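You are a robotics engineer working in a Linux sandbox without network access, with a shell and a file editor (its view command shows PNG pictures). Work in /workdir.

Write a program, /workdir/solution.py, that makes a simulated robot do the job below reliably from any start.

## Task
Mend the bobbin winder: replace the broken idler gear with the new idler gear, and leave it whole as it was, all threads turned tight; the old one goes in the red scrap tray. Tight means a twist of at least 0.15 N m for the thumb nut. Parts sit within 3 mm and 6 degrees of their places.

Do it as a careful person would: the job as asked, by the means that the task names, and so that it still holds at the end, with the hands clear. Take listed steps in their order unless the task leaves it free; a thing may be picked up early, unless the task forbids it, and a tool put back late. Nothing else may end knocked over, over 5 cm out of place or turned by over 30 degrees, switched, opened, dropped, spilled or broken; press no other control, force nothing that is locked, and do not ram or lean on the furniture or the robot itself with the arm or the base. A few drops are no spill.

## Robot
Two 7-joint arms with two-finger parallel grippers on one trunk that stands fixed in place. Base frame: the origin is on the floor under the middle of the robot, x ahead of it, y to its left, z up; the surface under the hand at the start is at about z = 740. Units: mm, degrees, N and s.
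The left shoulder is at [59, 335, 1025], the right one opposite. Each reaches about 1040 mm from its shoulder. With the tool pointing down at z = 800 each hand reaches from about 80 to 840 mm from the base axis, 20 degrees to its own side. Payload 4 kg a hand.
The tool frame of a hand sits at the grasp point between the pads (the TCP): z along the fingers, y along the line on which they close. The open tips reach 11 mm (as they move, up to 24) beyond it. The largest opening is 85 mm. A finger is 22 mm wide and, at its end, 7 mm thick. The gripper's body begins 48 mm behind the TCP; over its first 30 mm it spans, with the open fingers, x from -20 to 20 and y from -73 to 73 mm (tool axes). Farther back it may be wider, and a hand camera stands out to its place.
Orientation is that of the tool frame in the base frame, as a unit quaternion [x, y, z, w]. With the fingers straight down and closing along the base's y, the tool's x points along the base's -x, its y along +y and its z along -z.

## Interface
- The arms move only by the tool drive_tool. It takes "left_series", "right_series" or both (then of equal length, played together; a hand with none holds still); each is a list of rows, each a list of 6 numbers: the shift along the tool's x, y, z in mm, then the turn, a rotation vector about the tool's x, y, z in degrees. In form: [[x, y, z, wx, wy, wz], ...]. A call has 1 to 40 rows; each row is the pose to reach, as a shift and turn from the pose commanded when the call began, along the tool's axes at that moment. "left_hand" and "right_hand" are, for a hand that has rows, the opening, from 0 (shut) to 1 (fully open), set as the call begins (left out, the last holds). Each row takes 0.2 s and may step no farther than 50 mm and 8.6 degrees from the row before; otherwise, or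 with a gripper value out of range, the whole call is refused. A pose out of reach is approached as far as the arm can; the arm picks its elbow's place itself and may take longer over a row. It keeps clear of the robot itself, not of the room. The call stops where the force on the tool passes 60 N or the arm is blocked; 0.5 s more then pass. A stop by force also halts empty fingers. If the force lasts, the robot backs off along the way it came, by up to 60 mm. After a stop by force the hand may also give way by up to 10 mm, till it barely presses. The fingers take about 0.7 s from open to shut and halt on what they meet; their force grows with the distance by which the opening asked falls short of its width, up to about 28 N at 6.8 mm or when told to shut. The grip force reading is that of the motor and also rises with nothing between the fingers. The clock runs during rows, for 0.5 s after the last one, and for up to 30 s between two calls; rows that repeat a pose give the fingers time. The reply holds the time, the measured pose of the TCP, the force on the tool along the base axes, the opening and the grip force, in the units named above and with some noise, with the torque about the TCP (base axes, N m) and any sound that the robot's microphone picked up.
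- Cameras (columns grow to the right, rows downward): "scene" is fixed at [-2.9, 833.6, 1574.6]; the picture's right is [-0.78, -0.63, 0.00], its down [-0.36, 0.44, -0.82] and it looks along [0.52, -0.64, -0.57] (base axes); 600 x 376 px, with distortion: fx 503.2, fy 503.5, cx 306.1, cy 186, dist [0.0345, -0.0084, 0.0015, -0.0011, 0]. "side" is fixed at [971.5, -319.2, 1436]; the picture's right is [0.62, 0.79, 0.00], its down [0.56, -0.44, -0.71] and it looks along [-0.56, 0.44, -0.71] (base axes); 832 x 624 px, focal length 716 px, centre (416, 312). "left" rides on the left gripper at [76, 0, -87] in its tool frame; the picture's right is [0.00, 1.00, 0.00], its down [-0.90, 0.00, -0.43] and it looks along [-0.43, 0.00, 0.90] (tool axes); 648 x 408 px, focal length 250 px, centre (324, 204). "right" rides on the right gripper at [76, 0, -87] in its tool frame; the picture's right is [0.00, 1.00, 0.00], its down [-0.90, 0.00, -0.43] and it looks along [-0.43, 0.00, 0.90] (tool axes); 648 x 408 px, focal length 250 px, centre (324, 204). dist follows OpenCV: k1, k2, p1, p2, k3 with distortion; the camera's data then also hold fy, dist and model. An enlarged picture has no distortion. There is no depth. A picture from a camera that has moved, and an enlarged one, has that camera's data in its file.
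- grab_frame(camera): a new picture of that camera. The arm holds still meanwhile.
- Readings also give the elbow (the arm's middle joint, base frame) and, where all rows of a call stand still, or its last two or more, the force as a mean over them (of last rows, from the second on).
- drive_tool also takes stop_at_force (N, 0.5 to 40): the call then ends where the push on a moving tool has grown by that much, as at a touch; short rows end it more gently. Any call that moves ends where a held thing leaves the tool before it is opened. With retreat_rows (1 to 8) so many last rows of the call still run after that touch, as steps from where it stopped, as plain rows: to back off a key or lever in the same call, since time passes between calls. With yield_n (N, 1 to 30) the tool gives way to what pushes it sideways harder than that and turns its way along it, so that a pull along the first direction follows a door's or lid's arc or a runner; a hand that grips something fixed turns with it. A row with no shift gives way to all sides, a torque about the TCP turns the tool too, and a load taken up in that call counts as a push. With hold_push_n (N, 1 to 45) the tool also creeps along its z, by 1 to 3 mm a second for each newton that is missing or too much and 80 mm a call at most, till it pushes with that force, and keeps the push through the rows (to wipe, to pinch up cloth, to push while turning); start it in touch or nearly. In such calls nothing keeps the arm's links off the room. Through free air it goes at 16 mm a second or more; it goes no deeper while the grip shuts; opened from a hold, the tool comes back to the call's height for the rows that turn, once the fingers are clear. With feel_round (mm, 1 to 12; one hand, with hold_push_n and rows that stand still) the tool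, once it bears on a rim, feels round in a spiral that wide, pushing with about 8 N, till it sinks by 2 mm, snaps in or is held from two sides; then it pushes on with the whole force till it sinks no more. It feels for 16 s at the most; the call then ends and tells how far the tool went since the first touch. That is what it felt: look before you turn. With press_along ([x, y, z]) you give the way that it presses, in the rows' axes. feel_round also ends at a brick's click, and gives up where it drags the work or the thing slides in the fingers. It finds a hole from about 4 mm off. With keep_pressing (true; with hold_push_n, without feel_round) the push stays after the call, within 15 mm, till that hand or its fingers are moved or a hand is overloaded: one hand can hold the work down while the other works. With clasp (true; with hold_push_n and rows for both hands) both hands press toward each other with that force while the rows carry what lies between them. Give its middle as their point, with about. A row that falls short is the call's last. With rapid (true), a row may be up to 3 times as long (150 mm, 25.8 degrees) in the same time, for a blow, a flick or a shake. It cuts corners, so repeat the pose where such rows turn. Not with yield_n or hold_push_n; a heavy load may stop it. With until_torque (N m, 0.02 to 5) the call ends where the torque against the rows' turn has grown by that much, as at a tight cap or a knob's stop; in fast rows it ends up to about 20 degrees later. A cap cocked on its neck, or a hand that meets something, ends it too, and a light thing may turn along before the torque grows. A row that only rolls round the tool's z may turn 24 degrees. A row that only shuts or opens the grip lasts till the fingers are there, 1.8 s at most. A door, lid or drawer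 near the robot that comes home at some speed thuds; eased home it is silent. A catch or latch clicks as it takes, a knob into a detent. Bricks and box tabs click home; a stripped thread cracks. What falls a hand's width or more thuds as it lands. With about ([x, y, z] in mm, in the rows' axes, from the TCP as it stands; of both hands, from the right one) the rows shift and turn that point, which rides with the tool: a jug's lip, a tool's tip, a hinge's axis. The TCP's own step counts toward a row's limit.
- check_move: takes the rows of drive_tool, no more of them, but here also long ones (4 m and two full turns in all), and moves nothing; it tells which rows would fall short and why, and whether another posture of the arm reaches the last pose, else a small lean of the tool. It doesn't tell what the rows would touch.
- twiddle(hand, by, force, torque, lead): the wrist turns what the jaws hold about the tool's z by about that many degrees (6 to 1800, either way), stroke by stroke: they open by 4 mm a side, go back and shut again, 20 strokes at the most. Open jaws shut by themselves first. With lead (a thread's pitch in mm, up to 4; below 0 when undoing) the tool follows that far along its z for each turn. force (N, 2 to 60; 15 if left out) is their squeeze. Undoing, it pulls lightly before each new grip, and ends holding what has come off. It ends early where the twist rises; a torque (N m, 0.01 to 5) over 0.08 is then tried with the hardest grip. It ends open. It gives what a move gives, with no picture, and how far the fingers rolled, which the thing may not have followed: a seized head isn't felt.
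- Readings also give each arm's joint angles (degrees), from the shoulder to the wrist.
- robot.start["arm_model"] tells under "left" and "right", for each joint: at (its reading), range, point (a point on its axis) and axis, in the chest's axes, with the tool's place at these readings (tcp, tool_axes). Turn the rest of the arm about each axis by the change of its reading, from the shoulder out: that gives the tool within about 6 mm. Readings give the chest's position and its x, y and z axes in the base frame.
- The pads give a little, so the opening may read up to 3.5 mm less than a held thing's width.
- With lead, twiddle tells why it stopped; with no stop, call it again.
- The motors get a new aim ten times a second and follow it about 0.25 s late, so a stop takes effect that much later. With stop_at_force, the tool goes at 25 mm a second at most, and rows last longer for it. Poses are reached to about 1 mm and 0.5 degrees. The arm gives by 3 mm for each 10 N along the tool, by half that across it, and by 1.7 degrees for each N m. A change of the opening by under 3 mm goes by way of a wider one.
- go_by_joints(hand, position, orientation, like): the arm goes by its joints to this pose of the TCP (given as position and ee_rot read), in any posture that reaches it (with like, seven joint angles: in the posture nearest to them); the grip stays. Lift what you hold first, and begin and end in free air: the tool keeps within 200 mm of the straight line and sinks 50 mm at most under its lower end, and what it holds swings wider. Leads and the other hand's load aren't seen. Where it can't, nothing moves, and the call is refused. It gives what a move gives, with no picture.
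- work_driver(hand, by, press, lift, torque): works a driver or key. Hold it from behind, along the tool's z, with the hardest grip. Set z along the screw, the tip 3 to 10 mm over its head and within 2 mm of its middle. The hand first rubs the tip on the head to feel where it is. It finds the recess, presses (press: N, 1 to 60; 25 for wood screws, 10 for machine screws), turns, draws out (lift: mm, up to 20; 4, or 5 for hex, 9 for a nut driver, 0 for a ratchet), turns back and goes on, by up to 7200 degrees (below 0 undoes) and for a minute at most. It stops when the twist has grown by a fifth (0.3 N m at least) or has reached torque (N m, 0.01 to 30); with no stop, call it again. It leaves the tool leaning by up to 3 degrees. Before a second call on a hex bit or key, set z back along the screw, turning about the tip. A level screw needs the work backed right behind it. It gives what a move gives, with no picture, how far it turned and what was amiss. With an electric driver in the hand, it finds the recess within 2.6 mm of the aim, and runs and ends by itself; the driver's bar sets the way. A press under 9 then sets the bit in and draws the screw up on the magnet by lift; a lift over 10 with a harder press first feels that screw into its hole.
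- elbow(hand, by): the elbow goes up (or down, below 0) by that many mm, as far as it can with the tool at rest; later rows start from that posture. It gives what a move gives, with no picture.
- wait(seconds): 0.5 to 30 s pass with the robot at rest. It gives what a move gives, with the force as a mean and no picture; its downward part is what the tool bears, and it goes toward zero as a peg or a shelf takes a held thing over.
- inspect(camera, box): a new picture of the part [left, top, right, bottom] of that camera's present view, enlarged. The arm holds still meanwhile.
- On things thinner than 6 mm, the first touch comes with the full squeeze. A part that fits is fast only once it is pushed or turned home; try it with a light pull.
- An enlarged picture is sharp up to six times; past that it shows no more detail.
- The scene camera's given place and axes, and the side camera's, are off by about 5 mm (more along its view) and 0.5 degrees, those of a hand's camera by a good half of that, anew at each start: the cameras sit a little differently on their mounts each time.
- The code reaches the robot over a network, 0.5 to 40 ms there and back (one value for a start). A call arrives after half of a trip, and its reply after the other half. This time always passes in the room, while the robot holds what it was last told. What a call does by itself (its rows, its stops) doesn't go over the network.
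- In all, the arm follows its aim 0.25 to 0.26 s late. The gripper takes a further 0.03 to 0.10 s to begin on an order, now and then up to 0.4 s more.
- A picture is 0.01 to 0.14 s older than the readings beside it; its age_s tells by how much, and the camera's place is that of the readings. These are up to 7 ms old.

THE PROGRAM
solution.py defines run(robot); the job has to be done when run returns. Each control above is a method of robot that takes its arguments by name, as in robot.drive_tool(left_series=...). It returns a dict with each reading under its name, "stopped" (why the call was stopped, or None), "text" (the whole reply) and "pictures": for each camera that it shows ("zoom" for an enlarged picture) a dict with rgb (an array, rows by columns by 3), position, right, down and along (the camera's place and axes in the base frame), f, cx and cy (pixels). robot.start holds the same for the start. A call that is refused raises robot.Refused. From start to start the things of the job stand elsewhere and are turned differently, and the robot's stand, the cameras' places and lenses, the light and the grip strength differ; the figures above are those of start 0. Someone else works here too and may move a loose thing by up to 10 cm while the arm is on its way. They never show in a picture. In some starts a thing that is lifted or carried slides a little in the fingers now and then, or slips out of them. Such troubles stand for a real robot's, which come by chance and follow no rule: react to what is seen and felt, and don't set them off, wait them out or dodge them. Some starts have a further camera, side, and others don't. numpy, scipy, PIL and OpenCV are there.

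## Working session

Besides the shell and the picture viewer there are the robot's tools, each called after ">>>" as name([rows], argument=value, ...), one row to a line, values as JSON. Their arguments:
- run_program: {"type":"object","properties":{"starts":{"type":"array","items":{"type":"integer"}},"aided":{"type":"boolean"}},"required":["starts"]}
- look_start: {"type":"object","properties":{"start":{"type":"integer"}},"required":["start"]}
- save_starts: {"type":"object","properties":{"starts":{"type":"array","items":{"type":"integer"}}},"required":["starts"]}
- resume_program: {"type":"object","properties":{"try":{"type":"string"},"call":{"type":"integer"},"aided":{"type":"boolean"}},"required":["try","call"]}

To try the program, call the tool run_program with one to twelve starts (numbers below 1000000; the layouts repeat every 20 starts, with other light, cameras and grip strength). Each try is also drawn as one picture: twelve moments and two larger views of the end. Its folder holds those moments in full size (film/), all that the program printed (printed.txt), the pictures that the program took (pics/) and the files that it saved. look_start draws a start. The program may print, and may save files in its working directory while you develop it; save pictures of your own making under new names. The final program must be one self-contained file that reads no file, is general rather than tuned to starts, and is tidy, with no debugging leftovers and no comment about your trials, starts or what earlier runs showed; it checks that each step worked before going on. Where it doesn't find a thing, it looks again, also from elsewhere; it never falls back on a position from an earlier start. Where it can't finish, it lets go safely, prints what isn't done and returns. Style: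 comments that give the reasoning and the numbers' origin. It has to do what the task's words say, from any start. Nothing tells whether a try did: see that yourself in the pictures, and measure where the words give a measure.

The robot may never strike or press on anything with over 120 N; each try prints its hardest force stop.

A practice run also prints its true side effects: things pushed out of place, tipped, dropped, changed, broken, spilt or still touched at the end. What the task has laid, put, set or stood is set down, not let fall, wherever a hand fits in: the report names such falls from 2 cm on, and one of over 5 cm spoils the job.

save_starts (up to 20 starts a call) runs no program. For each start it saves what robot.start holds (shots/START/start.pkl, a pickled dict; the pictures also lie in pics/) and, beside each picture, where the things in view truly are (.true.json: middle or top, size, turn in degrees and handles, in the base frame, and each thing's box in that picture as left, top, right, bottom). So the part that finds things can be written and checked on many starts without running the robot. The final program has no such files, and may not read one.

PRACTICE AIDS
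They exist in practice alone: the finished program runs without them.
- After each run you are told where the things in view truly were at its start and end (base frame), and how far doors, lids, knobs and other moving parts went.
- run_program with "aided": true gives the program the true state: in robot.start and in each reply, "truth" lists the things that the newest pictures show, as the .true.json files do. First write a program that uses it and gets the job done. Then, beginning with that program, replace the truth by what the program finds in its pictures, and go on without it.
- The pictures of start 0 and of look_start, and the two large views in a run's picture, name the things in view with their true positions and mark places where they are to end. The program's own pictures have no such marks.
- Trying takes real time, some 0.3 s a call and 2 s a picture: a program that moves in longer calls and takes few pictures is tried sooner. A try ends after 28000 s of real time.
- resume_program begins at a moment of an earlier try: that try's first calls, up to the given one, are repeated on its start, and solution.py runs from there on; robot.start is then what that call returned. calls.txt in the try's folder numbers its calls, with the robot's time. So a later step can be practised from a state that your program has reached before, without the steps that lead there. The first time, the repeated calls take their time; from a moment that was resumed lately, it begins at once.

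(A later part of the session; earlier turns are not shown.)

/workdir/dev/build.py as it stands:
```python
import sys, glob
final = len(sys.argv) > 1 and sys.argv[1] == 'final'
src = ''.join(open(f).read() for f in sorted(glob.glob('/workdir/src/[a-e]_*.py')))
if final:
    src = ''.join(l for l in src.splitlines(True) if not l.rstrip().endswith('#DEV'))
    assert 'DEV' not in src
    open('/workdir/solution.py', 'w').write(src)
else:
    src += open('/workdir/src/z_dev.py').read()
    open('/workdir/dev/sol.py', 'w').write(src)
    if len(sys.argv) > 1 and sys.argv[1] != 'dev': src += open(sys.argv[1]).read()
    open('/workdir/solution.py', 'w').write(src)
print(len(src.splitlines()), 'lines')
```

>>> run_program(starts=[200,201,202,203,204,205,206,207,208,209,210,211])

```text
start 200: the program ran to its end; ended at 702 s after 431 calls; force stops 0; side effects: none; picture: runs/031_start200/film.png
truly, at the start (base frame, mm): bobbin winder bed middle [549.0, 115.0, 773.0], turned -106.0 degrees; drive gear middle [558.0, 149.0, 784.0], turned -106.0 degrees; spindle gear middle [537.0, 74.0, 787.0], turned -106.0 degrees; idler gear middle [410.0, 50.0, 751.0], turned -7.0 degrees; bridge plate middle [549.0, 116.0, 790.0], turned -106.0 degrees; thumb nut middle [569.0, 189.0, 802.0], turned -106.0 degrees; thumb nut middle [529.0, 43.0, 802.0], turned -106.0 degrees; crank middle [542.0, 153.0, 820.0], turned -106.0 degrees; broken idler gear middle [545.0, 102.0, 773.0], turned -106.0 degrees; red scrap tray top [585.0, -158.0, 744.0], turned 100.0 degrees; scrap tray middle [585.0, -158.0, 748.0], turned -80.0 degrees; spares dish middle [533.0, 361.0, 748.0], turned -101.0 degrees; bobbin winder leaflet middle [782.0, 143.0, 873.0],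 turned -86.0 degrees
truly, at the end (base frame, mm): bobbin winder bed middle [547.0, 116.0, 773.0], turned -106.0 degrees; drive gear middle [557.0, 150.0, 784.0], turned -107.0 degrees; spindle gear middle [535.0, 75.0, 787.0], turned -106.0 degrees; idler gear middle [544.0, 103.0, 773.0], turned 61.0 degrees; bridge plate middle [547.0, 116.0, 790.0], turned -106.0 degrees; thumb nut middle [569.0, 190.0, 802.0], turned 115.0 degrees; thumb nut middle [527.0, 44.0, 802.0], turned 60.0 degrees; crank middle [541.0, 155.0, 820.0], turned -108.0 degrees; broken idler gear middle [572.0, -143.0, 755.0], turned -180.0 degrees; red scrap tray top [585.0, -158.0, 744.0], turned 100.0 degrees; bobbin winder leaflet middle [782.0, 143.0, 873.0], turned -86.0 degrees; spares dish middle [533.0, 361.0, 748.0], turned -101.0 degrees; scrap tray middle [585.0, -158.0, 748.0], turned -80.0 degrees
A thumb nut holds a twist of 0.28 N m.
A thumb nut holds a twist of 0.35 N m.
The bobbin winder is mended.

start 201: the program ran to its end; ended at 705 s after 424 calls; force stops 0; side effects: none; picture: runs/031_start201/film.png
truly, at the start (base frame, mm): bobbin winder bed middle [464.0, 72.0, 773.0], turned -61.0 degrees; drive gear middle [447.0, 103.0, 784.0], turned -61.0 degrees; spindle gear middle [484.0, 34.0, 787.0], turned -61.0 degrees; idler gear middle [308.0, 207.0, 751.0], turned -27.0 degrees; bridge plate middle [463.0, 73.0, 790.0], turned -61.0 degrees; thumb nut middle [427.0, 139.0, 802.0], turned -61.0 degrees; thumb nut middle [500.0, 6.0, 802.0], turned -61.0 degrees; crank middle [432.0, 95.0, 820.0], turned -61.0 degrees; broken idler gear middle [470.0, 60.0, 773.0], turned -61.0 degrees; red scrap tray top [488.0, -193.0, 744.0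], turned 81.0 degrees; scrap tray middle [488.0, -193.0, 748.0], turned -99.0 degrees; spares dish middle [410.0, 311.0, 748.0], turned -101.0 degrees; bobbin winder leaflet middle [693.0, 112.0, 873.0], turned -90.0 degrees
truly, at the end (base frame, mm): bobbin winder bed middle [462.0, 75.0, 773.0], turned -62.0 degrees; drive gear middle [446.0, 106.0, 784.0], turned -62.0 degrees; spindle gear middle [482.0, 37.0, 787.0], turned -62.0 degrees; idler gear middle [468.0, 63.0, 773.0], turned -24.0 degrees; bridge plate middle [461.0, 76.0, 790.0], turned -62.0 degrees; thumb nut middle [426.0, 143.0, 802.0], turned 152.0 degrees; thumb nut middle [497.0, 9.0, 802.0], turned 66.0 degrees; crank middle [431.0, 98.0, 820.0], turned -61.0 degrees; broken idler gear middle [487.0, -194.0, 755.0], turned -60.0 degrees; red scrap tray top [488.0, -193.0, 744.0], turned 81.0 degrees; bobbin winder leaflet middle [693.0, 112.0, 873.0], turned -90.0 degrees; spares dish middle [409.0, 311.0, 748.0], turned -101.0 degrees; scrap tray middle [488.0, -193.0, 748.0], turned -99.0 degrees
A thumb nut holds a twist of 0.27 N m.
A thumb nut holds a twist of 0.35 N m.
The bobbin winder is mended.

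start 202: the program ran to its end; ended at 701 s after 419 calls; force stops 0; side effects: none; picture: runs/031_start202/film.png
truly, at the start (base frame, mm): bobbin winder bed middle [388.0, 82.0, 773.0], turned -108.0 degrees; drive gear middle [399.0, 115.0, 784.0], turned -108.0 degrees; spindle gear middle [375.0, 41.0, 787.0], turned -108.0 degrees; idler gear middle [358.0, 296.0, 751.0], turned 100.0 degrees; bridge plate middle [389.0, 82.0, 790.0], turned -108.0 degrees; thumb nut middle [413.0, 155.0, 802.0], turned -108.0 degrees; thumb nut middle [365.0, 10.0, 802.0], turned -108.0 degrees; crank middle [384.0, 120.0, 820.0], turned -108.0 degrees; broken idler gear middle [384.0, 69.0, 773.0], turned -108.0 degrees; red scrap tray top [534.0, -111.0, 744.0], turned 96.0 degrees; spares dish middle [472.0, 371.0, 748.0], turned -103.0 degrees; bobbin winder leaflet middle [719.0, 151.0, 873.0], turned -94.0 degrees; scrap tray middle [534.0, -111.0, 748.0], turned -84.0 degrees
truly, at the end (base frame, mm): bobbin winder bed middle [388.0, 84.0, 773.0], turned -109.0 degrees; drive gear middle [399.0, 117.0, 784.0], turned -109.0 degrees; spindle gear middle [374.0, 44.0, 787.0], turned -109.0 degrees; idler gear middle [383.0, 72.0, 773.0], turned 84.0 degrees; bridge plate middle [388.0, 85.0, 790.0], turned -109.0 degrees; thumb nut middle [413.0, 157.0, 802.0], turned 115.0 degrees; thumb nut middle [363.0, 13.0, 802.0], turned 43.0 degrees; crank middle [383.0, 122.0, 820.0], turned -108.0 degrees; broken idler gear middle [534.0, -113.0, 755.0], turned -90.0 degrees; red scrap tray top [534.0, -111.0, 744.0], turned 96.0 degrees; spares dish middle [472.0, 371.0, 748.0], turned -103.0 degrees; bobbin winder leaflet middle [719.0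, 151.0, 873.0], turned -94.0 degrees; scrap tray middle [534.0, -111.0, 748.0], turned -84.0 degrees
A thumb nut holds a twist of 0.32 N m.
A thumb nut holds a twist of 0.37 N m.
The bobbin winder is mended.

start 203: the program ran to its end; ended at 719 s after 438 calls; force stops 0; side effects: none; picture: runs/031_start203/film.png
truly, at the start (base frame, mm): bobbin winder bed middle [466.0, 69.0, 773.0], turned -97.0 degrees; drive gear middle [470.0, 103.0, 784.0], turned -97.0 degrees; spindle gear middle [460.0, 26.0, 787.0], turned -97.0 degrees; idler gear middle [508.0, 242.0, 751.0], turned 124.0 degrees; bridge plate middle [466.0, 70.0, 790.0], turned -97.0 degrees; thumb nut middle [475.0, 145.0, 802.0], turned -97.0 degrees; thumb nut middle [457.0, -6.0, 802.0], turned -97.0 degrees; crank middle [454.0, 105.0, 820.0], turned -97.0 degrees; broken idler gear middle [464.0, 56.0, 773.0], turned -97.0 degrees; red scrap tray top [420.0, -96.0, 744.0], turned -2.0 degrees; scrap tray middle [420.0, -96.0, 748.0], turned 178.0 degrees; bobbin winder leaflet middle [703.0, 57.0, 873.0], turned -81.0 degrees; spares dish middle [387.0, 311.0, 748.0], turned -92.0 degrees
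truly, at the end (base frame, mm): bobbin winder bed middle [465.0, 69.0, 773.0], turned -97.0 degrees; drive gear middle [470.0, 104.0, 784.0], turned -97.0 degrees; spindle gear middle [459.0, 27.0, 787.0], turned -98.0 degrees; idler gear middle [464.0, 56.0, 773.0], turned 108.0 degrees; bridge plate middle [465.0, 71.0, 790.0], turned -97.0 degrees; thumb nut middle [475.0, 146.0, 802.0], turned 104.0 degrees; thumb nut middle [455.0, -5.0, 802.0], turned 76.0 degrees; crank middle [453.0, 106.0, 820.0], turned -97.0 degrees; broken idler gear middle [419.0, -97.0, 755.0], turned -90.0 degrees; red scrap tray top [420.0, -96.0, 744.0], turned -2.0 degrees; bobbin winder leaflet middle [703.0, 57.0, 873.0], turned -81.0 degrees; scrap tray middle [420.0, -96.0, 748.0], turned 178.0 degrees; spares dish middle [387.0, 311.0, 748.0], turned -92.0 degrees
the bridge plate needs a new grip; going on from there
A thumb nut holds a twist of 0.33 N m.
A thumb nut holds a twist of 0.31 N m.
The bobbin winder is mended.

start 204: the program ran to its end; ended at 738 s after 443 calls; force stops 0; side effects: none; picture: runs/031_start204/film.png
truly, at the start (base frame, mm): bobbin winder bed middle [350.0, 113.0, 773.0], turned -142.0 degrees; drive gear middle [378.0, 135.0, 784.0], turned -142.0 degrees; spindle gear middle [316.0, 87.0, 787.0], turned -142.0 degrees; idler gear middle [498.0, 288.0, 751.0], turned 85.0 degrees; bridge plate middle [351.0, 114.0, 790.0], turned -142.0 degrees; thumb nut middle [411.0, 160.0, 802.0], turned -142.0 degrees; thumb nut middle [291.0, 67.0, 802.0], turned -142.0 degrees; crank middle [368.0, 148.0, 820.0], turned -142.0 degrees; broken idler gear middle [340.0, 105.0, 773.0], turned -142.0 degrees; red scrap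 tray top [495.0, -71.0, 744.0], turned 101.0 degrees; spares dish middle [420.0, 419.0, 748.0], turned -97.0 degrees; scrap tray middle [495.0, -71.0, 748.0], turned -79.0 degrees; bobbin winder leaflet middle [680.0, 180.0, 873.0], turned -95.0 degrees
truly, at the end (base frame, mm): bobbin winder bed middle [348.0, 114.0, 773.0], turned -142.0 degrees; drive gear middle [376.0, 135.0, 784.0], turned -142.0 degrees; spindle gear middle [314.0, 88.0, 787.0], turned -142.0 degrees; idler gear middle [337.0, 105.0, 773.0], turned 62.0 degrees; bridge plate middle [349.0, 115.0, 790.0], turned -142.0 degrees; thumb nut middle [409.0, 161.0, 802.0], turned 76.0 degrees; thumb nut middle [289.0, 68.0, 802.0], turned 12.0 degrees; crank middle [365.0, 148.0, 820.0], turned -143.0 degrees; broken idler gear middle [495.0, -72.0, 755.0], turned -120.0 degrees; red scrap tray top [495.0, -71.0, 744.0], turned 101.0 degrees; scrap tray middle [495.0, -71.0, 748.0], turned -79.0 degrees; bobbin winder leaflet middle [680.0, 180.0, 873.0], turned -95.0 degrees; spares dish middle [420.0, 419.0, 748.0], turned -97.0 degrees
A thumb nut holds a twist of 0.32 N m.
A thumb nut holds a twist of 0.29 N m.
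The bobbin winder is mended.

start 205: the program ran to its end; ended at 707 s after 433 calls; force stops 0; side effects: none; picture: runs/031_start205/film.png
truly, at the start (base frame, mm): bobbin winder bed middle [465.0, 49.0, 773.0], turned -89.0 degrees; drive gear middle [465.0, 84.0, 784.0], turned -89.0 degrees; spindle gear middle [466.0, 6.0, 787.0], turned -89.0 degrees; idler gear middle [641.0, 188.0, 751.0], turned -17.0 degrees; bridge plate middle [465.0, 50.0, 790.0], turned -89.0 degrees; thumb nut middle [464.0, 126.0, 802.0], turned -89.0 degrees; thumb nut middle [467.0, -26.0, 802.0], turned -89.0 degrees; crank middle [448.0, 83.0, 820.0], turned -89.0 degrees; broken idler gear middle [466.0, 36.0, 773.0], turned -89.0 degrees; red scrap tray top [613.0, 46.0, 744.0], turned -85.0 degrees; spares dish middle [541.0, 269.0, 748.0], turned -97.0 degrees; scrap tray middle [613.0, 46.0, 748.0], turned 95.0 degrees; bobbin winder leaflet middle [826.0, 41.0, 873.0], turned -87.0 degrees
truly, at the end (base frame, mm): bobbin winder bed middle [464.0, 50.0, 773.0], turned -89.0 degrees; drive gear middle [462.0, 85.0, 784.0], turned -90.0 degrees; spindle gear middle [464.0, 6.0, 787.0], turned -89.0 degrees; idler gear middle [464.0, 37.0, 773.0], turned -12.0 degrees; bridge plate middle [464.0, 50.0, 790.0], turned -89.0 degrees; thumb nut middle [462.0, 127.0, 802.0], turned 147.0 degrees; thumb nut middle [465.0, -25.0, 802.0], turned 64.0 degrees; crank middle [446.0, 84.0, 820.0], turned -89.0 degrees; broken idler gear middle [613.0, 44.0, 755.0], turned -90.0 degrees; red scrap tray top [613.0, 46.0, 744.0], turned -85.0 degrees; scrap tray middle [613.0, 46.0, 748.0], turned 95.0 degrees; spares dish middle [541.0, 269.0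, 748.0], turned -97.0 degrees; bobbin winder leaflet middle [826.0, 41.0, 873.0], turned -87.0 degrees
A thumb nut holds a twist of 0.35 N m.
A thumb nut holds a twist of 0.36 N m.
The bobbin winder is mended.

start 206: the program ran to its end; ended at 711 s after 433 calls; force stops 0; side effects: none; picture: runs/031_start206/film.png
truly, at the start (base frame, mm): bobbin winder bed middle [446.0, 79.0, 773.0], turned -92.0 degrees; drive gear middle [447.0, 114.0, 784.0], turned -92.0 degrees; spindle gear middle [444.0, 36.0, 787.0], turned -92.0 degrees; idler gear middle [450.0, 221.0, 751.0], turned -2.0 degrees; bridge plate middle [446.0, 80.0, 790.0], turned -92.0 degrees; thumb nut middle [449.0, 156.0, 802.0], turned -92.0 degrees; thumb nut middle [443.0, 4.0, 802.0], turned -92.0 degrees; crank middle [431.0, 114.0, 820.0], turned -92.0 degrees; broken idler gear middle [446.0, 66.0, 773.0], turned -92.0 degrees; red scrap tray top [553.0, -162.0, 744.0], turned 78.0 degrees; scrap tray middle [553.0, -162.0, 748.0], turned -102.0 degrees; spares dish middle [470.0, 320.0, 748.0], turned -97.0 degrees; bobbin winder leaflet middle [749.0, 97.0, 873.0], turned -82.0 degrees
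truly, at the end (base frame, mm): bobbin winder bed middle [444.0, 81.0, 773.0], turned -92.0 degrees; drive gear middle [445.0, 116.0, 784.0], turned -92.0 degrees; spindle gear middle [442.0, 38.0, 787.0], turned -93.0 degrees; idler gear middle [443.0, 68.0, 773.0], turned -3.0 degrees; bridge plate middle [443.0, 82.0, 790.0], turned -93.0 degrees; thumb nut middle [447.0, 158.0, 802.0], turned 117.0 degrees; thumb nut middle [441.0, 6.0, 802.0], turned 74.0 degrees; crank middle [428.0, 117.0, 820.0], turned -92.0 degrees; broken idler gear middle [543.0, -161.0, 755.0], turned -91.0 degrees; red scrap tray top [553.0, -162.0, 744.0], turned 78.0 degrees; spares dish middle [470.0, 320.0, 748.0], turned -97.0 degrees; bobbin winder leaflet middle [749.0, 97.0, 873.0], turned -82.0 degrees; scrap tray middle [553.0, -162.0, 748.0], turned -102.0 degrees
A thumb nut holds a twist of 0.27 N m.
A thumb nut holds a twist of 0.40 N m.
The bobbin winder is mended.

start 207: the program ran to its end; ended at 699 s after 401 calls; force stops 0; side effects: none; picture: runs/031_start207/film.png
truly, at the start (base frame, mm): bobbin winder bed middle [551.0, 208.0, 773.0], turned -124.0 degrees; drive gear middle [570.0, 237.0, 784.0], turned -124.0 degrees; spindle gear middle [526.0, 173.0, 787.0], turned -124.0 degrees; idler gear middle [622.0, 442.0, 751.0], turned 154.0 degrees; bridge plate middle [551.0, 209.0, 790.0], turned -124.0 degrees; thumb nut middle [594.0, 272.0, 802.0], turned -124.0 degrees; thumb nut middle [508.0, 147.0, 802.0], turned -124.0 degrees; crank middle [557.0, 247.0, 820.0], turned -124.0 degrees; broken idler gear middle [543.0, 198.0, 773.0], turned -124.0 degrees; red scrap tray top [596.0, -107.0, 744.0], turned 110.0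 degrees; spares dish middle [497.0, 410.0, 748.0], turned -90.0 degrees; scrap tray middle [596.0, -107.0, 748.0], turned -70.0 degrees; bobbin winder leaflet middle [786.0, 204.0, 873.0], turned -94.0 degrees
truly, at the end (base frame, mm): bobbin winder bed middle [548.0, 207.0, 773.0], turned -124.0 degrees; drive gear middle [568.0, 237.0, 784.0], turned -124.0 degrees; spindle gear middle [524.0, 172.0, 787.0], turned -124.0 degrees; idler gear middle [540.0, 197.0, 773.0], turned 146.0 degrees; bridge plate middle [549.0, 207.0, 790.0], turned -124.0 degrees; thumb nut middle [591.0, 271.0, 802.0], turned -38.0 degrees; thumb nut middle [506.0, 145.0, 802.0], turned 20.0 degrees; crank middle [554.0, 246.0, 820.0], turned -124.0 degrees; broken idler gear middle [595.0, -107.0, 755.0], turned -120.0 degrees; red scrap tray top [596.0, -107.0, 744.0], turned 110.0 degrees; bobbin winder leaflet middle [786.0, 204.0, 873.0], turned -94.0 degrees; spares dish middle [497.0, 410.0, 748.0], turned -90.0 degrees; scrap tray middle [596.0, -107.0, 748.0], turned -70.0 degrees
A thumb nut holds a twist of 0.41 N m.
A thumb nut holds a twist of 0.30 N m.
The bobbin winder is mended.

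start 208: the program ran to its end; ended at 708 s after 426 calls; force stops 0; side effects: none; picture: runs/031_start208/film.png
truly, at the start (base frame, mm): bobbin winder bed middle [501.0, 20.0, 773.0], turned -123.0 degrees; drive gear middle [520.0, 49.0, 784.0], turned -123.0 degrees; spindle gear middle [478.0, -17.0, 787.0], turned -123.0 degrees; idler gear middle [369.0, 205.0, 751.0], turned -162.0 degrees; bridge plate middle [502.0, 20.0, 790.0], turned -123.0 degrees; thumb nut middle [543.0, 84.0, 802.0], turned -123.0 degrees; thumb nut middle [460.0, -43.0, 802.0], turned -123.0 degrees; crank middle [506.0, 58.0, 820.0], turned -123.0 degrees; broken idler gear middle [494.0, 9.0, 773.0], turned -123.0 degrees; red scrap tray top [596.0, -177.0, 744.0], turned 74.0 degrees; scrap tray middle [596.0, -177.0, 748.0], turned -106.0 degrees; spares dish middle [531.0, 321.0, 748.0], turned -72.0 degrees; bobbin winder leaflet middle [786.0, 76.0, 873.0], turned -89.0 degrees
truly, at the end (base frame, mm): bobbin winder bed middle [500.0, 21.0, 773.0], turned -123.0 degrees; drive gear middle [520.0, 50.0, 784.0], turned -123.0 degrees; spindle gear middle [477.0, -15.0, 787.0], turned -123.0 degrees; idler gear middle [493.0, 10.0, 773.0], turned -175.0 degrees; bridge plate middle [501.0, 22.0, 790.0], turned -123.0 degrees; thumb nut middle [543.0, 85.0, 802.0], turned 120.0 degrees; thumb nut middle [459.0, -42.0, 802.0], turned 38.0 degrees; crank middle [506.0, 59.0, 820.0], turned -123.0 degrees; broken idler gear middle [586.0, -175.0, 755.0], turned -120.0 degrees; red scrap tray top [596.0, -177.0, 744.0], turned 74.0 degrees; bobbin winder leaflet middle [786.0, 76.0, 873.0], turned -89.0 degrees; scrap tray middle [596.0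, -177.0, 748.0], turned -106.0 degrees; spares dish middle [531.0, 321.0, 748.0], turned -72.0 degrees
A thumb nut holds a twist of 0.42 N m.
A thumb nut holds a twist of 0.28 N m.
The bobbin winder is mended.

start 209: the program ran to its end; ended at 730 s after 432 calls; force stops 0; side effects: none; picture: runs/031_start209/film.png
truly, at the start (base frame, mm): bobbin winder bed middle [492.0, -26.0, 773.0], turned -54.0 degrees; drive gear middle [471.0, 2.0, 784.0], turned -54.0 degrees; spindle gear middle [517.0, -61.0, 787.0], turned -54.0 degrees; idler gear middle [536.0, 161.0, 751.0], turned -62.0 degrees; bridge plate middle [491.0, -25.0, 790.0], turned -54.0 degrees; thumb nut middle [447.0, 37.0, 802.0], turned -54.0 degrees; thumb nut middle [536.0, -87.0, 802.0], turned -54.0 degrees; crank middle [458.0, -7.0, 820.0], turned -54.0 degrees; broken idler gear middle [499.0, -36.0, 773.0], turned -54.0 degrees; red scrap tray top [538.0, -233.0, 744.0], turned 93.0 degrees; spares dish middle [482.0, 277.0, 748.0], turned -62.0 degrees; bobbin winder leaflet middle [742.0, 27.0, 873.0], turned -80.0 degrees; scrap tray middle [538.0, -233.0, 748.0], turned -87.0 degrees
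truly, at the end (base frame, mm): bobbin winder bed middle [490.0, -26.0, 773.0], turned -54.0 degrees; drive gear middle [470.0, 3.0, 784.0], turned -54.0 degrees; spindle gear middle [516.0, -61.0, 787.0], turned -53.0 degrees; idler gear middle [498.0, -36.0, 773.0], turned -55.0 degrees; bridge plate middle [490.0, -25.0, 790.0], turned -54.0 degrees; thumb nut middle [446.0, 36.0, 802.0], turned 122.0 degrees; thumb nut middle [534.0, -87.0, 802.0], turned 52.0 degrees; crank middle [456.0, -7.0, 820.0], turned -55.0 degrees; broken idler gear middle [536.0, -232.0, 755.0], turned -59.0 degrees; red scrap tray top [538.0, -234.0, 744.0], turned 93.0 degrees; bobbin winder leaflet middle [742.0, 27.0, 873.0], turned -80.0 degrees; scrap tray middle [538.0, -234.0, 748.0], turned -87.0 degrees; spares dish middle [482.0, 277.0, 748.0], turned -62.0 degrees
A thumb nut holds a twist of 0.33 N m.
A thumb nut holds a twist of 0.33 N m.
The bobbin winder is mended.

start 210: the program ran to its end; ended at 1150 s after 614 calls; force stops 0; side effects: none; picture: runs/031_start210/film.png
truly, at the start (base frame, mm): bobbin winder bed middle [459.0, 139.0, 773.0], turned -91.0 degrees; drive gear middle [460.0, 174.0, 784.0], turned -91.0 degrees; spindle gear middle [458.0, 96.0, 787.0], turned -91.0 degrees; idler gear middle [478.0, 299.0, 751.0], turned 107.0 degrees; bridge plate middle [459.0, 140.0, 790.0], turned -91.0 degrees; thumb nut middle [461.0, 216.0, 802.0], turned -91.0 degrees; thumb nut middle [458.0, 64.0, 802.0], turned -91.0 degrees; crank middle [443.0, 175.0, 820.0], turned -91.0 degrees; broken idler gear middle [459.0, 126.0, 773.0], turned -91.0 degrees; red scrap tray top [476.0, -54.0, 744.0], turned 76.0 degrees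; bobbin winder leaflet middle [689.0, 166.0, 873.0], turned -84.0 degrees; spares dish middle [417.0, 420.0, 748.0], turned -89.0 degrees; scrap tray middle [476.0, -54.0, 748.0], turned -104.0 degrees
truly, at the end (base frame, mm): bobbin winder bed middle [458.0, 139.0, 773.0], turned -91.0 degrees; drive gear middle [459.0, 175.0, 784.0], turned -91.0 degrees; spindle gear middle [457.0, 96.0, 787.0], turned -91.0 degrees; idler gear middle [458.0, 127.0, 773.0], turned 102.0 degrees; bridge plate middle [458.0, 141.0, 790.0], turned -91.0 degrees; thumb nut middle [604.0, 405.0, 748.0], turned 115.0 degrees; thumb nut middle [558.0, 63.0, 748.0], turned -1.0 degrees; crank middle [399.0, 303.0, 757.0], turned 179.0 degrees; broken idler gear middle [475.0, -56.0, 755.0], turned -90.0 degrees; red scrap tray top [476.0, -54.0, 744.0], turned 76.0 degrees; spares dish middle [419.0, 426.0, 748.0], turned -100.0 degrees; bobbin winder leaflet middle [689.0, 166.0, 873.0], turned -84.0 degrees; scrap tray middle [476.0, -54.0, 748.0], turned -104.0 degrees
the bridge plate needs a new grip; going on from there
the bridge plate needs a new grip; going on from there
the bridge plate needs a new grip; going on from there
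the bridge plate needs a new grip; going on from there
the bridge plate needs a new grip; going on from there
the bridge plate needs a new grip; going on from there
the bridge plate has left the fingers; going on from there
the bridge plate needs a new grip; going on from there
the bridge plate needs a new grip; going on from there
the bridge plate needs a new grip; going on from there
the bridge plate needs a new grip; going on from there
the bridge plate has slid in the fingers; going on from there
the fingers missed the thumb nut; going on from there
Stopped: the thumb nut is nowhere to be seen. Not done: put the first nut back, turn the first nut tight, put the second nut back, turn the second nut tight, put the crank back.

start 211: the program ran to its end; ended at 778 s after 460 calls; force stops 0; side effects: none; picture: runs/031_start211/film.png
truly, at the start (base frame, mm): bobbin winder bed middle [659.0, 59.0, 773.0], turned -102.0 degrees; drive gear middle [666.0, 94.0, 784.0], turned -102.0 degrees; spindle gear middle [650.0, 17.0, 787.0], turned -102.0 degrees; idler gear middle [508.0, 85.0, 751.0], turned 151.0 degrees; bridge plate middle [659.0, 60.0, 790.0], turned -102.0 degrees; thumb nut middle [674.0, 135.0, 802.0], turned -102.0 degrees; thumb nut middle [643.0, -14.0, 802.0], turned -102.0 degrees; crank middle [649.0, 97.0, 820.0], turned -102.0 degrees; broken idler gear middle [656.0, 47.0, 773.0], turned -102.0 degrees; red scrap tray top [447.0, -92.0, 744.0], turned -42.0 degrees; spares dish middle [583.0, 279.0, 748.0], turned -72.0 degrees; scrap tray middle [447.0, -92.0, 748.0], turned 138.0 degrees
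truly, at the end (base frame, mm): bobbin winder bed middle [657.0, 60.0, 773.0], turned -102.0 degrees; drive gear middle [664.0, 94.0, 784.0], turned -102.0 degrees; spindle gear middle [648.0, 18.0, 787.0], turned -102.0 degrees; idler gear middle [654.0, 47.0, 773.0], turned 140.0 degrees; bridge plate middle [658.0, 61.0, 790.0], turned -102.0 degrees; thumb nut middle [674.0, 135.0, 802.0], turned 145.0 degrees; thumb nut middle [642.0, -14.0, 802.0], turned -42.0 degrees; crank middle [648.0, 97.0, 820.0], turned -101.0 degrees; broken idler gear middle [447.0, -92.0, 755.0], turned -90.0 degrees; red scrap tray top [447.0, -92.0, 744.0], turned -42.0 degrees; bobbin winder leaflet middle [852.0, 60.0, 873.0], turned -92.0 degrees; spares dish middle [583.0, 279.0, 748.0], turned -72.0 degrees; scrap tray middle [447.0, -92.0, 748.0], turned 138.0 degrees
the bridge plate has slid in the fingers; going on from there
A thumb nut holds a twist of 0.30 N m.
A thumb nut holds a twist of 0.33 N m.
The bobbin winder is mended.
```

```bash
cd /workdir; cp solution.py dev/final_v1.py; ls runs/031_start210 runs/031_start210/film; ls runs/031_start210/pics | grep png | wc -l; awk '{printf "%s:%s:%s ", $1,$2,substr($4,1,3)}' runs/031_start210/calls.txt | tr ' ' '\n' | sed -n '205,614p' | grep -v dri | tr '\n' ' '
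```

```text
runs/031_start210:
calls.txt
film
film.png
pics
printed.txt
solution.py

runs/031_start210/film:
00_0s.png
01_35s.png
02_85s.png
03_123s.png
04_176s.png
05_249s.png
06_387s.png
07_536s.png
08_681s.png
09_797s.png
10_984s.png
11_1150s.png
206
205:359.9:ins 207:363.2:ins 211:368.0:ins 214:372.9:ins 215:373.0:ins 220:381.8:ins 221:382.0:ins 223:384.9:ins 228:390.3:ins 231:396.2:ins 232:396.3:ins 234:400.4:ins 236:402.0:ins 239:408.2:ins 242:419.4:go_ 244:422.4:ins 250:428.5:ins 253:434.4:ins 254:434.5:ins 256:438.7:ins 258:440.2:ins 261:446.4:ins 264:458.2:go_ 266:461.2:ins 270:465.6:ins 273:471.2:ins 274:471.4:ins 276:475.5:ins 278:477.0:ins 281:483.4:ins 284:495.2:go_ 286:498.2:ins 291:503.3:ins 294:509.1:ins 295:509.3:ins 297:513.4:ins 299:514.9:ins 302:521.3:ins 305:533.1:go_ 307:536.1:ins 313:542.1:ins 316:547.9:ins 317:548.0:ins 319:552.1:ins 321:553.6:ins 324:560.0:ins 327:571.8:go_ 329:574.8:ins 333:579.6:ins 336:585.4:ins 337:585.6:ins 339:589.7:ins 341:591.1:ins 344:597.5:ins 347:609.3:go_ 349:612.3:ins 354:617.7:ins 359:632.5:go_ 362:634.6:gra 363:634.7:ins 365:637.2:gra 367:639.6:gra 369:642.3:gra 371:646.1:ins 373:648.5:ins 375:651.0:ins 377:680.6:ins 381:685.2:ins 384:692.4:ins 385:692.6:ins 387:696.7:ins 389:698.1:ins 392:704.4:ins 395:716.6:go_ 397:719.6:ins 400:723.7:ins 403:729.3:ins 404:729.4:ins 406:733.5:ins 408:735.0:ins 411:741.1:ins 414:752.9:go_ 416:755.9:ins 422:761.9:ins 425:767.7:ins 426:767.9:ins 428:772.0:ins 430:773.4:ins 433:779.9:ins 436:791.6:go_ 438:794.6:ins 444:800.7:ins 447:806.3:ins 448:806.5:ins 450:810.5:ins 452:812.0:ins 455:818.3:ins 458:830.1:go_ 460:833.1:ins 464:837.6:ins 467:843.5:ins 468:843.6:ins 470:847.8:ins 472:849.2:ins 474:853.3:ins 475:853.5:ins 479:861.5:ins 480:861.6:ins 482:863.9:ins 483:864.0:gra 484:864.1:ins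 485:864.2:ins 486:864.3:ins 488:866.3:ins 493:880.1:go_ 495:884.4:ins 496:884.5:gra 497:884.6:ins 498:884.7:ins 499:884.8:ins 500:884.8:ins 503:889.9:gra 504:890.0:ins 506:892.9:gra 508:895.3:gra 510:897.9:gra 512:901.9:ins 513:901.9:che 515:904.2:ins 517:907.0:ins 519:915.4:ins 521:918.0:ins 523:920.5:ins 526:946.1:go_ 528:949.7:ins 530:952.3:ins 532:959.0:gra 534:961.4:gra 536:963.7:gra 538:967.9:ins 540:970.5:ins 542:973.1:ins 544:981.5:gra 546:983.9:gra 548:986.5:gra 550:990.7:ins 552:993.3:ins 554:996.0:ins 556:1004.7:ins 558:1007.0:ins 560:1009.9:ins 561:1014.4:che 563:1018.5:ins 565:1021.5:ins 567:1024.0:ins 569:1032.6:gra 571:1035.0:gra 573:1037.5:gra 575:1041.8:ins 577:1044.3:ins 579:1046.8:ins 582:1070.9:go_ 583:1070.9:che 585:1074.3:ins 587:1077.8:ins 590:1102.1:go_ 591:1102.1:che 593:1105.4:ins 595:1109.0:ins 597:1116.4:gra 599:1119.2:gra 601:1122.0:gra 603:1126.4:ins 605:1128.7:ins 607:1131.2:ins 609:1139.2:ins 611:1141.5:ins 613:1143.8:ins 
```

View /workdir/runs/031_start210/film.png

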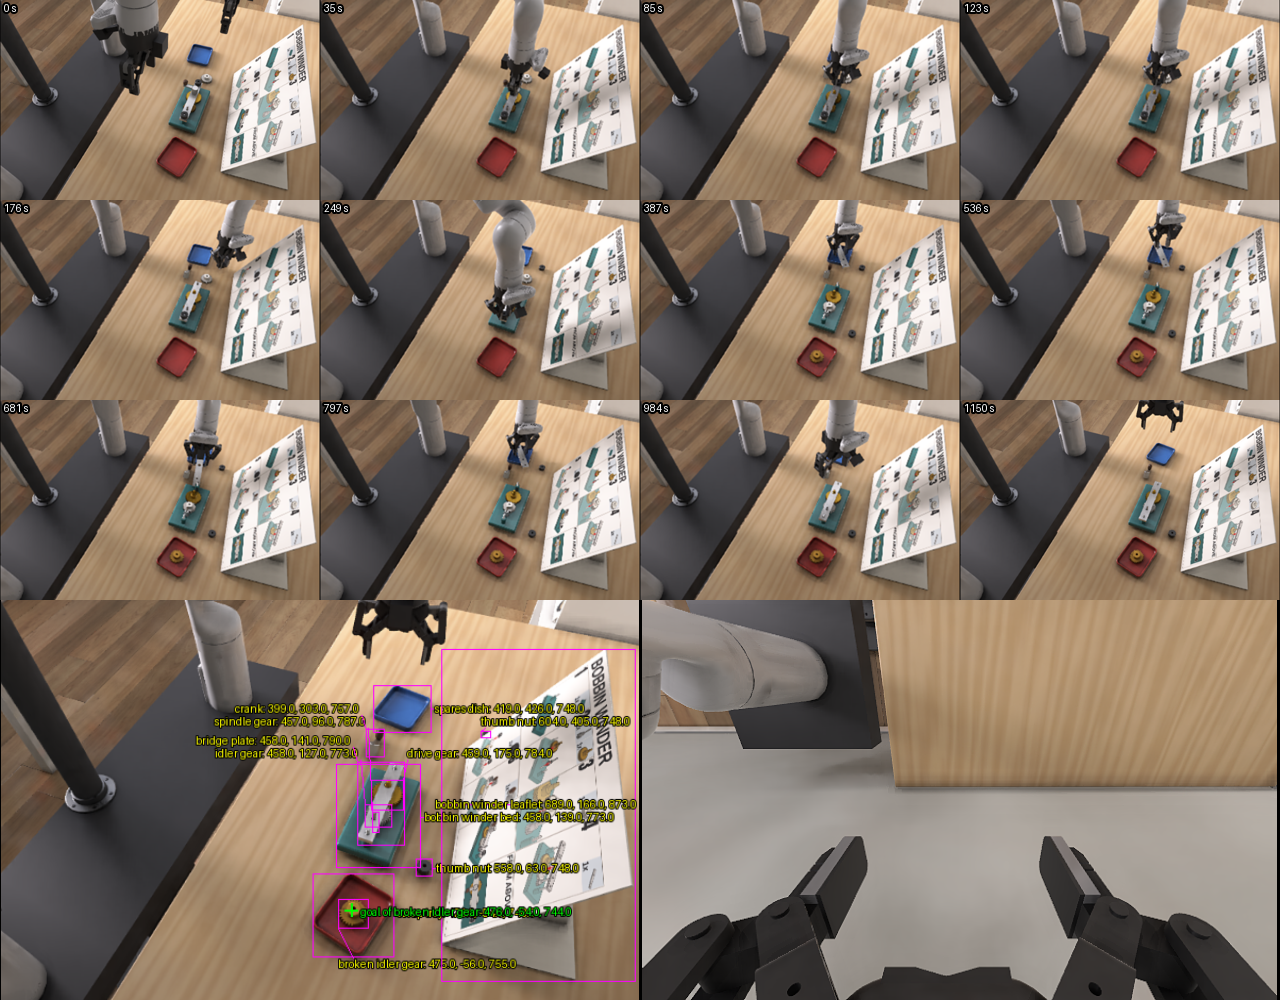

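```bash
cd /workdir; python3 dev/build.py; python3 - <<'E'
import cv2,numpy as np,glob
ims=[]
for n in (228,232,254,274,483,486,495,496,504):
    f=glob.glob(f'/workdir/runs/031_start210/pics/{n:03d}_*.png'); im=cv2.imread(f[0]); im=cv2.resize(im,(486,306)); cv2.putText(im,str(n),(5,20),0,.7,(255,0,255),2); ims.append(im)
cv2.imwrite('/tmp/m.jpg',np.vstack([np.hstack(ims[i:i+3]) for i in (0,3,6)]))
E
```

```text
1863 linesTraceback (most recent call last):
  File "<stdin>", line 4, in <module>
IndexError: list index out of range
```

View /tmp/m.jpg

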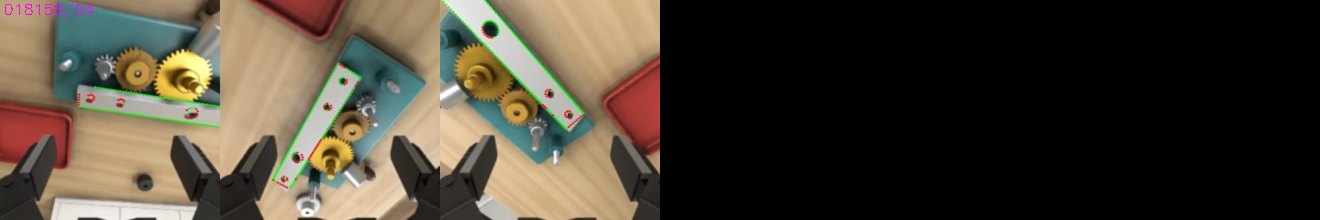

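>>> run_program(starts=[210], aided=true)

```text
start 210: the program ran to its end; ended at 1232 s after 696 calls; force stops 0; side effects: none; picture: runs/032_start210/film.png
truly, at the start (base frame, mm): bobbin winder bed middle [459.0, 139.0, 773.0], turned -91.0 degrees; drive gear middle [460.0, 174.0, 784.0], turned -91.0 degrees; spindle gear middle [458.0, 96.0, 787.0], turned -91.0 degrees; idler gear middle [478.0, 299.0, 751.0], turned 107.0 degrees; bridge plate middle [459.0, 140.0, 790.0], turned -91.0 degrees; thumb nut middle [461.0, 216.0, 802.0], turned -91.0 degrees; thumb nut middle [458.0, 64.0, 802.0], turned -91.0 degrees; crank middle [443.0, 175.0, 820.0], turned -91.0 degrees; broken idler gear middle [459.0, 126.0, 773.0], turned -91.0 degrees; red scrap tray top [476.0, -54.0, 744.0], turned 76.0 degrees; bobbin winder leaflet middle [689.0, 166.0, 873.0], turned -84.0 degrees; spares dish middle [417.0, 420.0, 748.0], turned -89.0 degrees; scrap tray middle [476.0, -54.0, 748.0], turned -104.0 degrees
truly, at the end (base frame, mm): bobbin winder bed middle [459.0, 142.0, 773.0], turned -92.0 degrees; drive gear middle [460.0, 177.0, 784.0], turned -91.0 degrees; spindle gear middle [457.0, 100.0, 787.0], turned -92.0 degrees; idler gear middle [459.0, 130.0, 773.0], turned 101.0 degrees; bridge plate middle [459.0, 144.0, 790.0], turned -92.0 degrees; thumb nut middle [461.0, 219.0, 802.0], turned 155.0 degrees; thumb nut middle [457.0, 67.0, 802.0], turned 122.0 degrees; crank middle [443.0, 177.0, 820.0], turned -91.0 degrees; broken idler gear middle [476.0, -57.0, 755.0], turned -90.0 degrees; red scrap tray top [476.0, -54.0, 744.0], turned 76.0 degrees; bobbin winder leaflet middle [689.0, 166.0, 873.0], turned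 -84.0 degrees; scrap tray middle [476.0, -54.0, 748.0], turned -104.0 degrees; spares dish middle [417.0, 420.0, 748.0], turned -89.0 degrees
the bridge plate has slid in the fingers; going on from there
the bridge plate needs a new grip; going on from there
the bridge plate needs a new grip; going on from there
the bridge plate needs a new grip; going on from there
the bridge plate needs a new grip; going on from there
the bridge plate needs a new grip; going on from there
the bridge plate needs a new grip; going on from there
the bridge plate needs a new grip; going on from there
the bridge plate needs a new grip; going on from there
the bridge plate has slid in the fingers; going on from there
A thumb nut holds a twist of 0.35 N m.
the thumb nut isn't seen on its seat; going on from there
A thumb nut holds a twist of 0.27 N m.
the crank needs a new grip; going on from there
The bobbin winder is mended.
```

```bash
cd /workdir; grep -A1 "in hand bridge\|gripped at bridge" runs/032_start210/notes.txt | grep -v "^--" | cut -c1-190 | head -70
```

```text
174 317.7    gripped at bridge plate share 0.92 change [0.08, -0.12, -0.07, -0.0, 0.02, -0.08] local (0.9 -0.1 17.6 | -179.9 t179.9)
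174 317.7       truth [('bridge plate', [458.0, 141.0, 790.0], -91.0, 0, [786.0, 794.0])]
179 326.8    in hand bridge plate moved 3.62 before 0.36 share 0.99 change [0.03, 0.08, 3.87, 0.0, -0.29, -0.1]
179 326.8       truth [('bridge plate', [415.0, 418.0, 785.0], -59.0, 1, [780.0, 790.0])]
183 330.0    in hand bridge plate moved 0.07 before 0.99 share 0.99 change [0.04, -0.02, 0.02, 0.0, -0.01, -0.02]
183 330.0       truth [('bridge plate', [418.0, 421.0, 789.0], -46.0, 0, [784.0, 793.0])]
226 390.3    gripped at bridge plate share 0.77 change [0.05, -0.05, 0.06, 0.0, -0.01, 0.31] local (0.1 -0.1 15.7 | -179.9 t180.0)
226 390.3       truth [('bridge plate', [417.0, 420.0, 760.0], -46.0, 0, [756.0, 764.0])]
230 396.1    in hand bridge plate moved 2.62 before 0.85 share 0.98 change [0.3, -0.03, 2.22, -0.01, 0.05, -0.06]
230 396.1       truth [('bridge plate', [457.0, 140.0, 842.0], -91.0, 0, [838.0, 846.0])]
234 401.8    in hand bridge plate moved 0.2 before 0.98 share 0.98 change [0.02, 0.03, 0.01, 0.01, 0.11, -0.01]
234 401.8       truth [('bridge plate', [416.0, 419.0, 789.0], -58.0, 0, [784.0, 793.0])]
248 428.3    gripped at bridge plate share 0.72 change [0.1, -0.11, 0.08, 0.0, 0.0, 0.43] local (-0.5 -0.1 14.9 | -180.0 t179.9)
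248 428.3       truth [('bridge plate', [416.0, 419.0, 760.0], -59.0, 0, [756.0, 764.0])]
252 434.5    in hand bridge plate moved 2.68 before 0.84 share 0.98 change [0.3, -0.01, 2.13, -0.01, 0.14, -0.0]
252 434.5       truth [('bridge plate', [458.0, 140.0, 841.0], -91.0, 0, [837.0, 845.0])]
256 440.4    in hand bridge plate moved 0.13 before 0.96 share 0.96 change [0.01, 0.07, 0.06, -0.01, 0.03, 0.04]
256 440.4       truth [('bridge plate', [415.0, 418.0, 789.0], -60.0, 0, [785.0, 793.0])]
270 467.7    gripped at bridge plate share 0.7 change [-0.28, -0.07, 0.07, -0.0, 0.02, 0.12] local (0.1 -0.1 15.4 | -179.8 t179.7)
270 467.7       truth [('bridge plate', [415.0, 419.0, 760.0], -59.0, 0, [756.0, 764.0])]
274 473.5    in hand bridge plate moved 2.73 before 0.8 share 0.99 change [0.3, -0.03, 2.3, -0.0, 0.06, -0.16]
274 473.5       truth [('bridge plate', [459.0, 142.0, 842.0], -91.0, 0, [838.0, 846.0])]
278 479.5    in hand bridge plate moved 0.17 before 0.97 share 0.97 change [-0.01, 0.05, 0.03, -0.01, -0.01, 0.08]
278 479.5       truth [('bridge plate', [417.0, 418.0, 788.0], -59.0, 0, [784.0, 793.0])]
290 505.0    gripped at bridge plate share 0.68 change [-0.31, -0.1, 0.06, -0.0, -0.01, 0.34] local (-0.5 -0.1 15.0 | -179.8 t179.8)
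290 505.0       truth [('bridge plate', [416.0, 420.0, 760.0], -59.0, 0, [756.0, 764.0])]
294 511.2    in hand bridge plate moved 2.91 before 0.68 share 0.98 change [0.4, 0.02, 2.43, -0.0, 0.05, -0.16]
294 511.2       truth [('bridge plate', [457.0, 140.0, 842.0], -91.0, 0, [838.0, 847.0])]
298 517.2    in hand bridge plate moved 0.11 before 0.98 share 0.98 change [-0.01, 0.01, -0.02, 0.01, 0.06, -0.05]
298 517.2       truth [('bridge plate', [416.0, 420.0, 789.0], -59.0, 0, [784.0, 793.0])]
311 543.8    gripped at bridge plate share 0.66 change [-0.04, 0.01, 0.07, -0.0, 0.02, -0.0] local (0.2 0.0 15.6 | 179.9 t179.6)
311 543.8       truth [('bridge plate', [415.0, 419.0, 760.0], -59.0, 0, [756.0, 764.0])]
315 549.5    in hand bridge plate moved 3.07 before 0.77 share 0.97 change [0.35, -0.06, 2.53, -0.01, 0.12, -0.06]
315 549.5       truth [('bridge plate', [457.0, 142.0, 843.0], -91.0, 0, [839.0, 847.0])]
319 555.4    in hand bridge plate moved 0.22 before 0.97 share 0.98 change [-0.04, -0.0, -0.01, 0.0, -0.03, 0.13]
319 555.4       truth [('bridge plate', [417.0, 418.0, 788.0], -60.0, 0, [783.0, 792.0])]
331 581.0    gripped at bridge plate share 0.76 change [-0.18, -0.05, 0.08, 0.0, 0.03, 0.13] local (-0.0 -0.1 15.9 | 179.9 t179.8)
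331 581.0       truth [('bridge plate', [416.0, 419.0, 760.0], -60.0, 0, [756.0, 764.0])]
335 586.9    in hand bridge plate moved 2.51 before 0.82 share 0.98 change [0.35, -0.05, 2.19, -0.0, -0.02, 0.08]
335 586.9       truth [('bridge plate', [458.0, 141.0, 842.0], -91.0, 0, [838.0, 847.0])]
339 592.9    in hand bridge plate moved 0.19 before 0.98 share 0.98 change [-0.02, 0.05, 0.02, -0.02, 0.11, 0.02]
339 592.9       truth [('bridge plate', [416.0, 419.0, 788.0], -60.0, 0, [784.0, 793.0])]
350 618.1    gripped at bridge plate share 0.79 change [-0.12, -0.09, 0.06, 0.0, -0.02, 0.13] local (-0.1 -0.1 15.3 | -179.8 t179.9)
350 618.1       truth [('bridge plate', [416.0, 419.0, 760.0], -60.0, 0, [756.0, 764.0])]
354 624.0    in hand bridge plate moved 2.64 before 0.85 share 0.98 change [0.35, -0.02, 1.93, -0.01, 0.24, -0.05]
354 624.0       truth [('bridge plate', [457.0, 142.0, 842.0], -91.0, 0, [837.0, 846.0])]
358 630.0    in hand bridge plate moved 0.24 before 0.97 share 0.97 change [-0.05, 0.02, 0.01, -0.02, -0.13, -0.04]
358 630.0       truth [('bridge plate', [414.0, 420.0, 789.0], -60.0, 0, [785.0, 794.0])]
372 657.6    gripped at bridge plate share 0.79 change [-0.37, -0.09, 0.07, 0.0, 0.01, 0.14] local (0.1 -0.1 16.1 | 179.8 t180.0)
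372 657.6       truth [('bridge plate', [416.0, 420.0, 760.0], -60.0, 0, [756.0, 764.0])]
376 663.5    in hand bridge plate moved 2.54 before 0.82 share 0.98 change [0.31, -0.01, 2.02, -0.0, 0.14, 0.08]
376 663.5       truth [('bridge plate', [457.0, 140.0, 842.0], -91.0, 0, [838.0, 846.0])]
380 669.5    in hand bridge plate moved 0.13 before 0.96 share 0.96 change [0.07, 0.05, -0.05, -0.0, 0.07, -0.01]
380 669.5       truth [('bridge plate', [415.0, 419.0, 788.0], -60.0, 0, [784.0, 793.0])]
394 696.6    gripped at bridge plate share 0.69 change [-0.04, -0.15, 0.07, -0.0, 0.03, 0.13] local (-0.6 -0.2 15.2 | -179.8 t179.9)
394 696.6       truth [('bridge plate', [416.0, 419.0, 760.0], -60.0, 0, [756.0, 764.0])]
398 702.2    in hand bridge plate moved 6.32 before 0.37 share 0.97 change [0.41, 0.08, 5.93, 0.01, -0.09, -0.12]
398 702.2       truth [('bridge plate', [458.0, 141.0, 838.0], -91.0, 0, [833.0, 842.0])]
402 708.2    in hand bridge plate moved 2.62 before 0.78 share 0.97 change [-0.09, 0.04, 2.78, 0.02, -0.13, 0.01]
402 708.2       truth [('bridge plate', [416.0, 420.0, 786.0], -59.0, 1, [781.0, 790.0])]
405 712.3    in hand bridge plate moved 0.23 before 0.98 share 0.98 change [0.01, -0.05, -0.02, -0.01, -0.03, 0.11]
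405 712.3       truth [('bridge plate', [457.0, 141.0, 843.0], -91.0, 0, [839.0, 848.0])]
```

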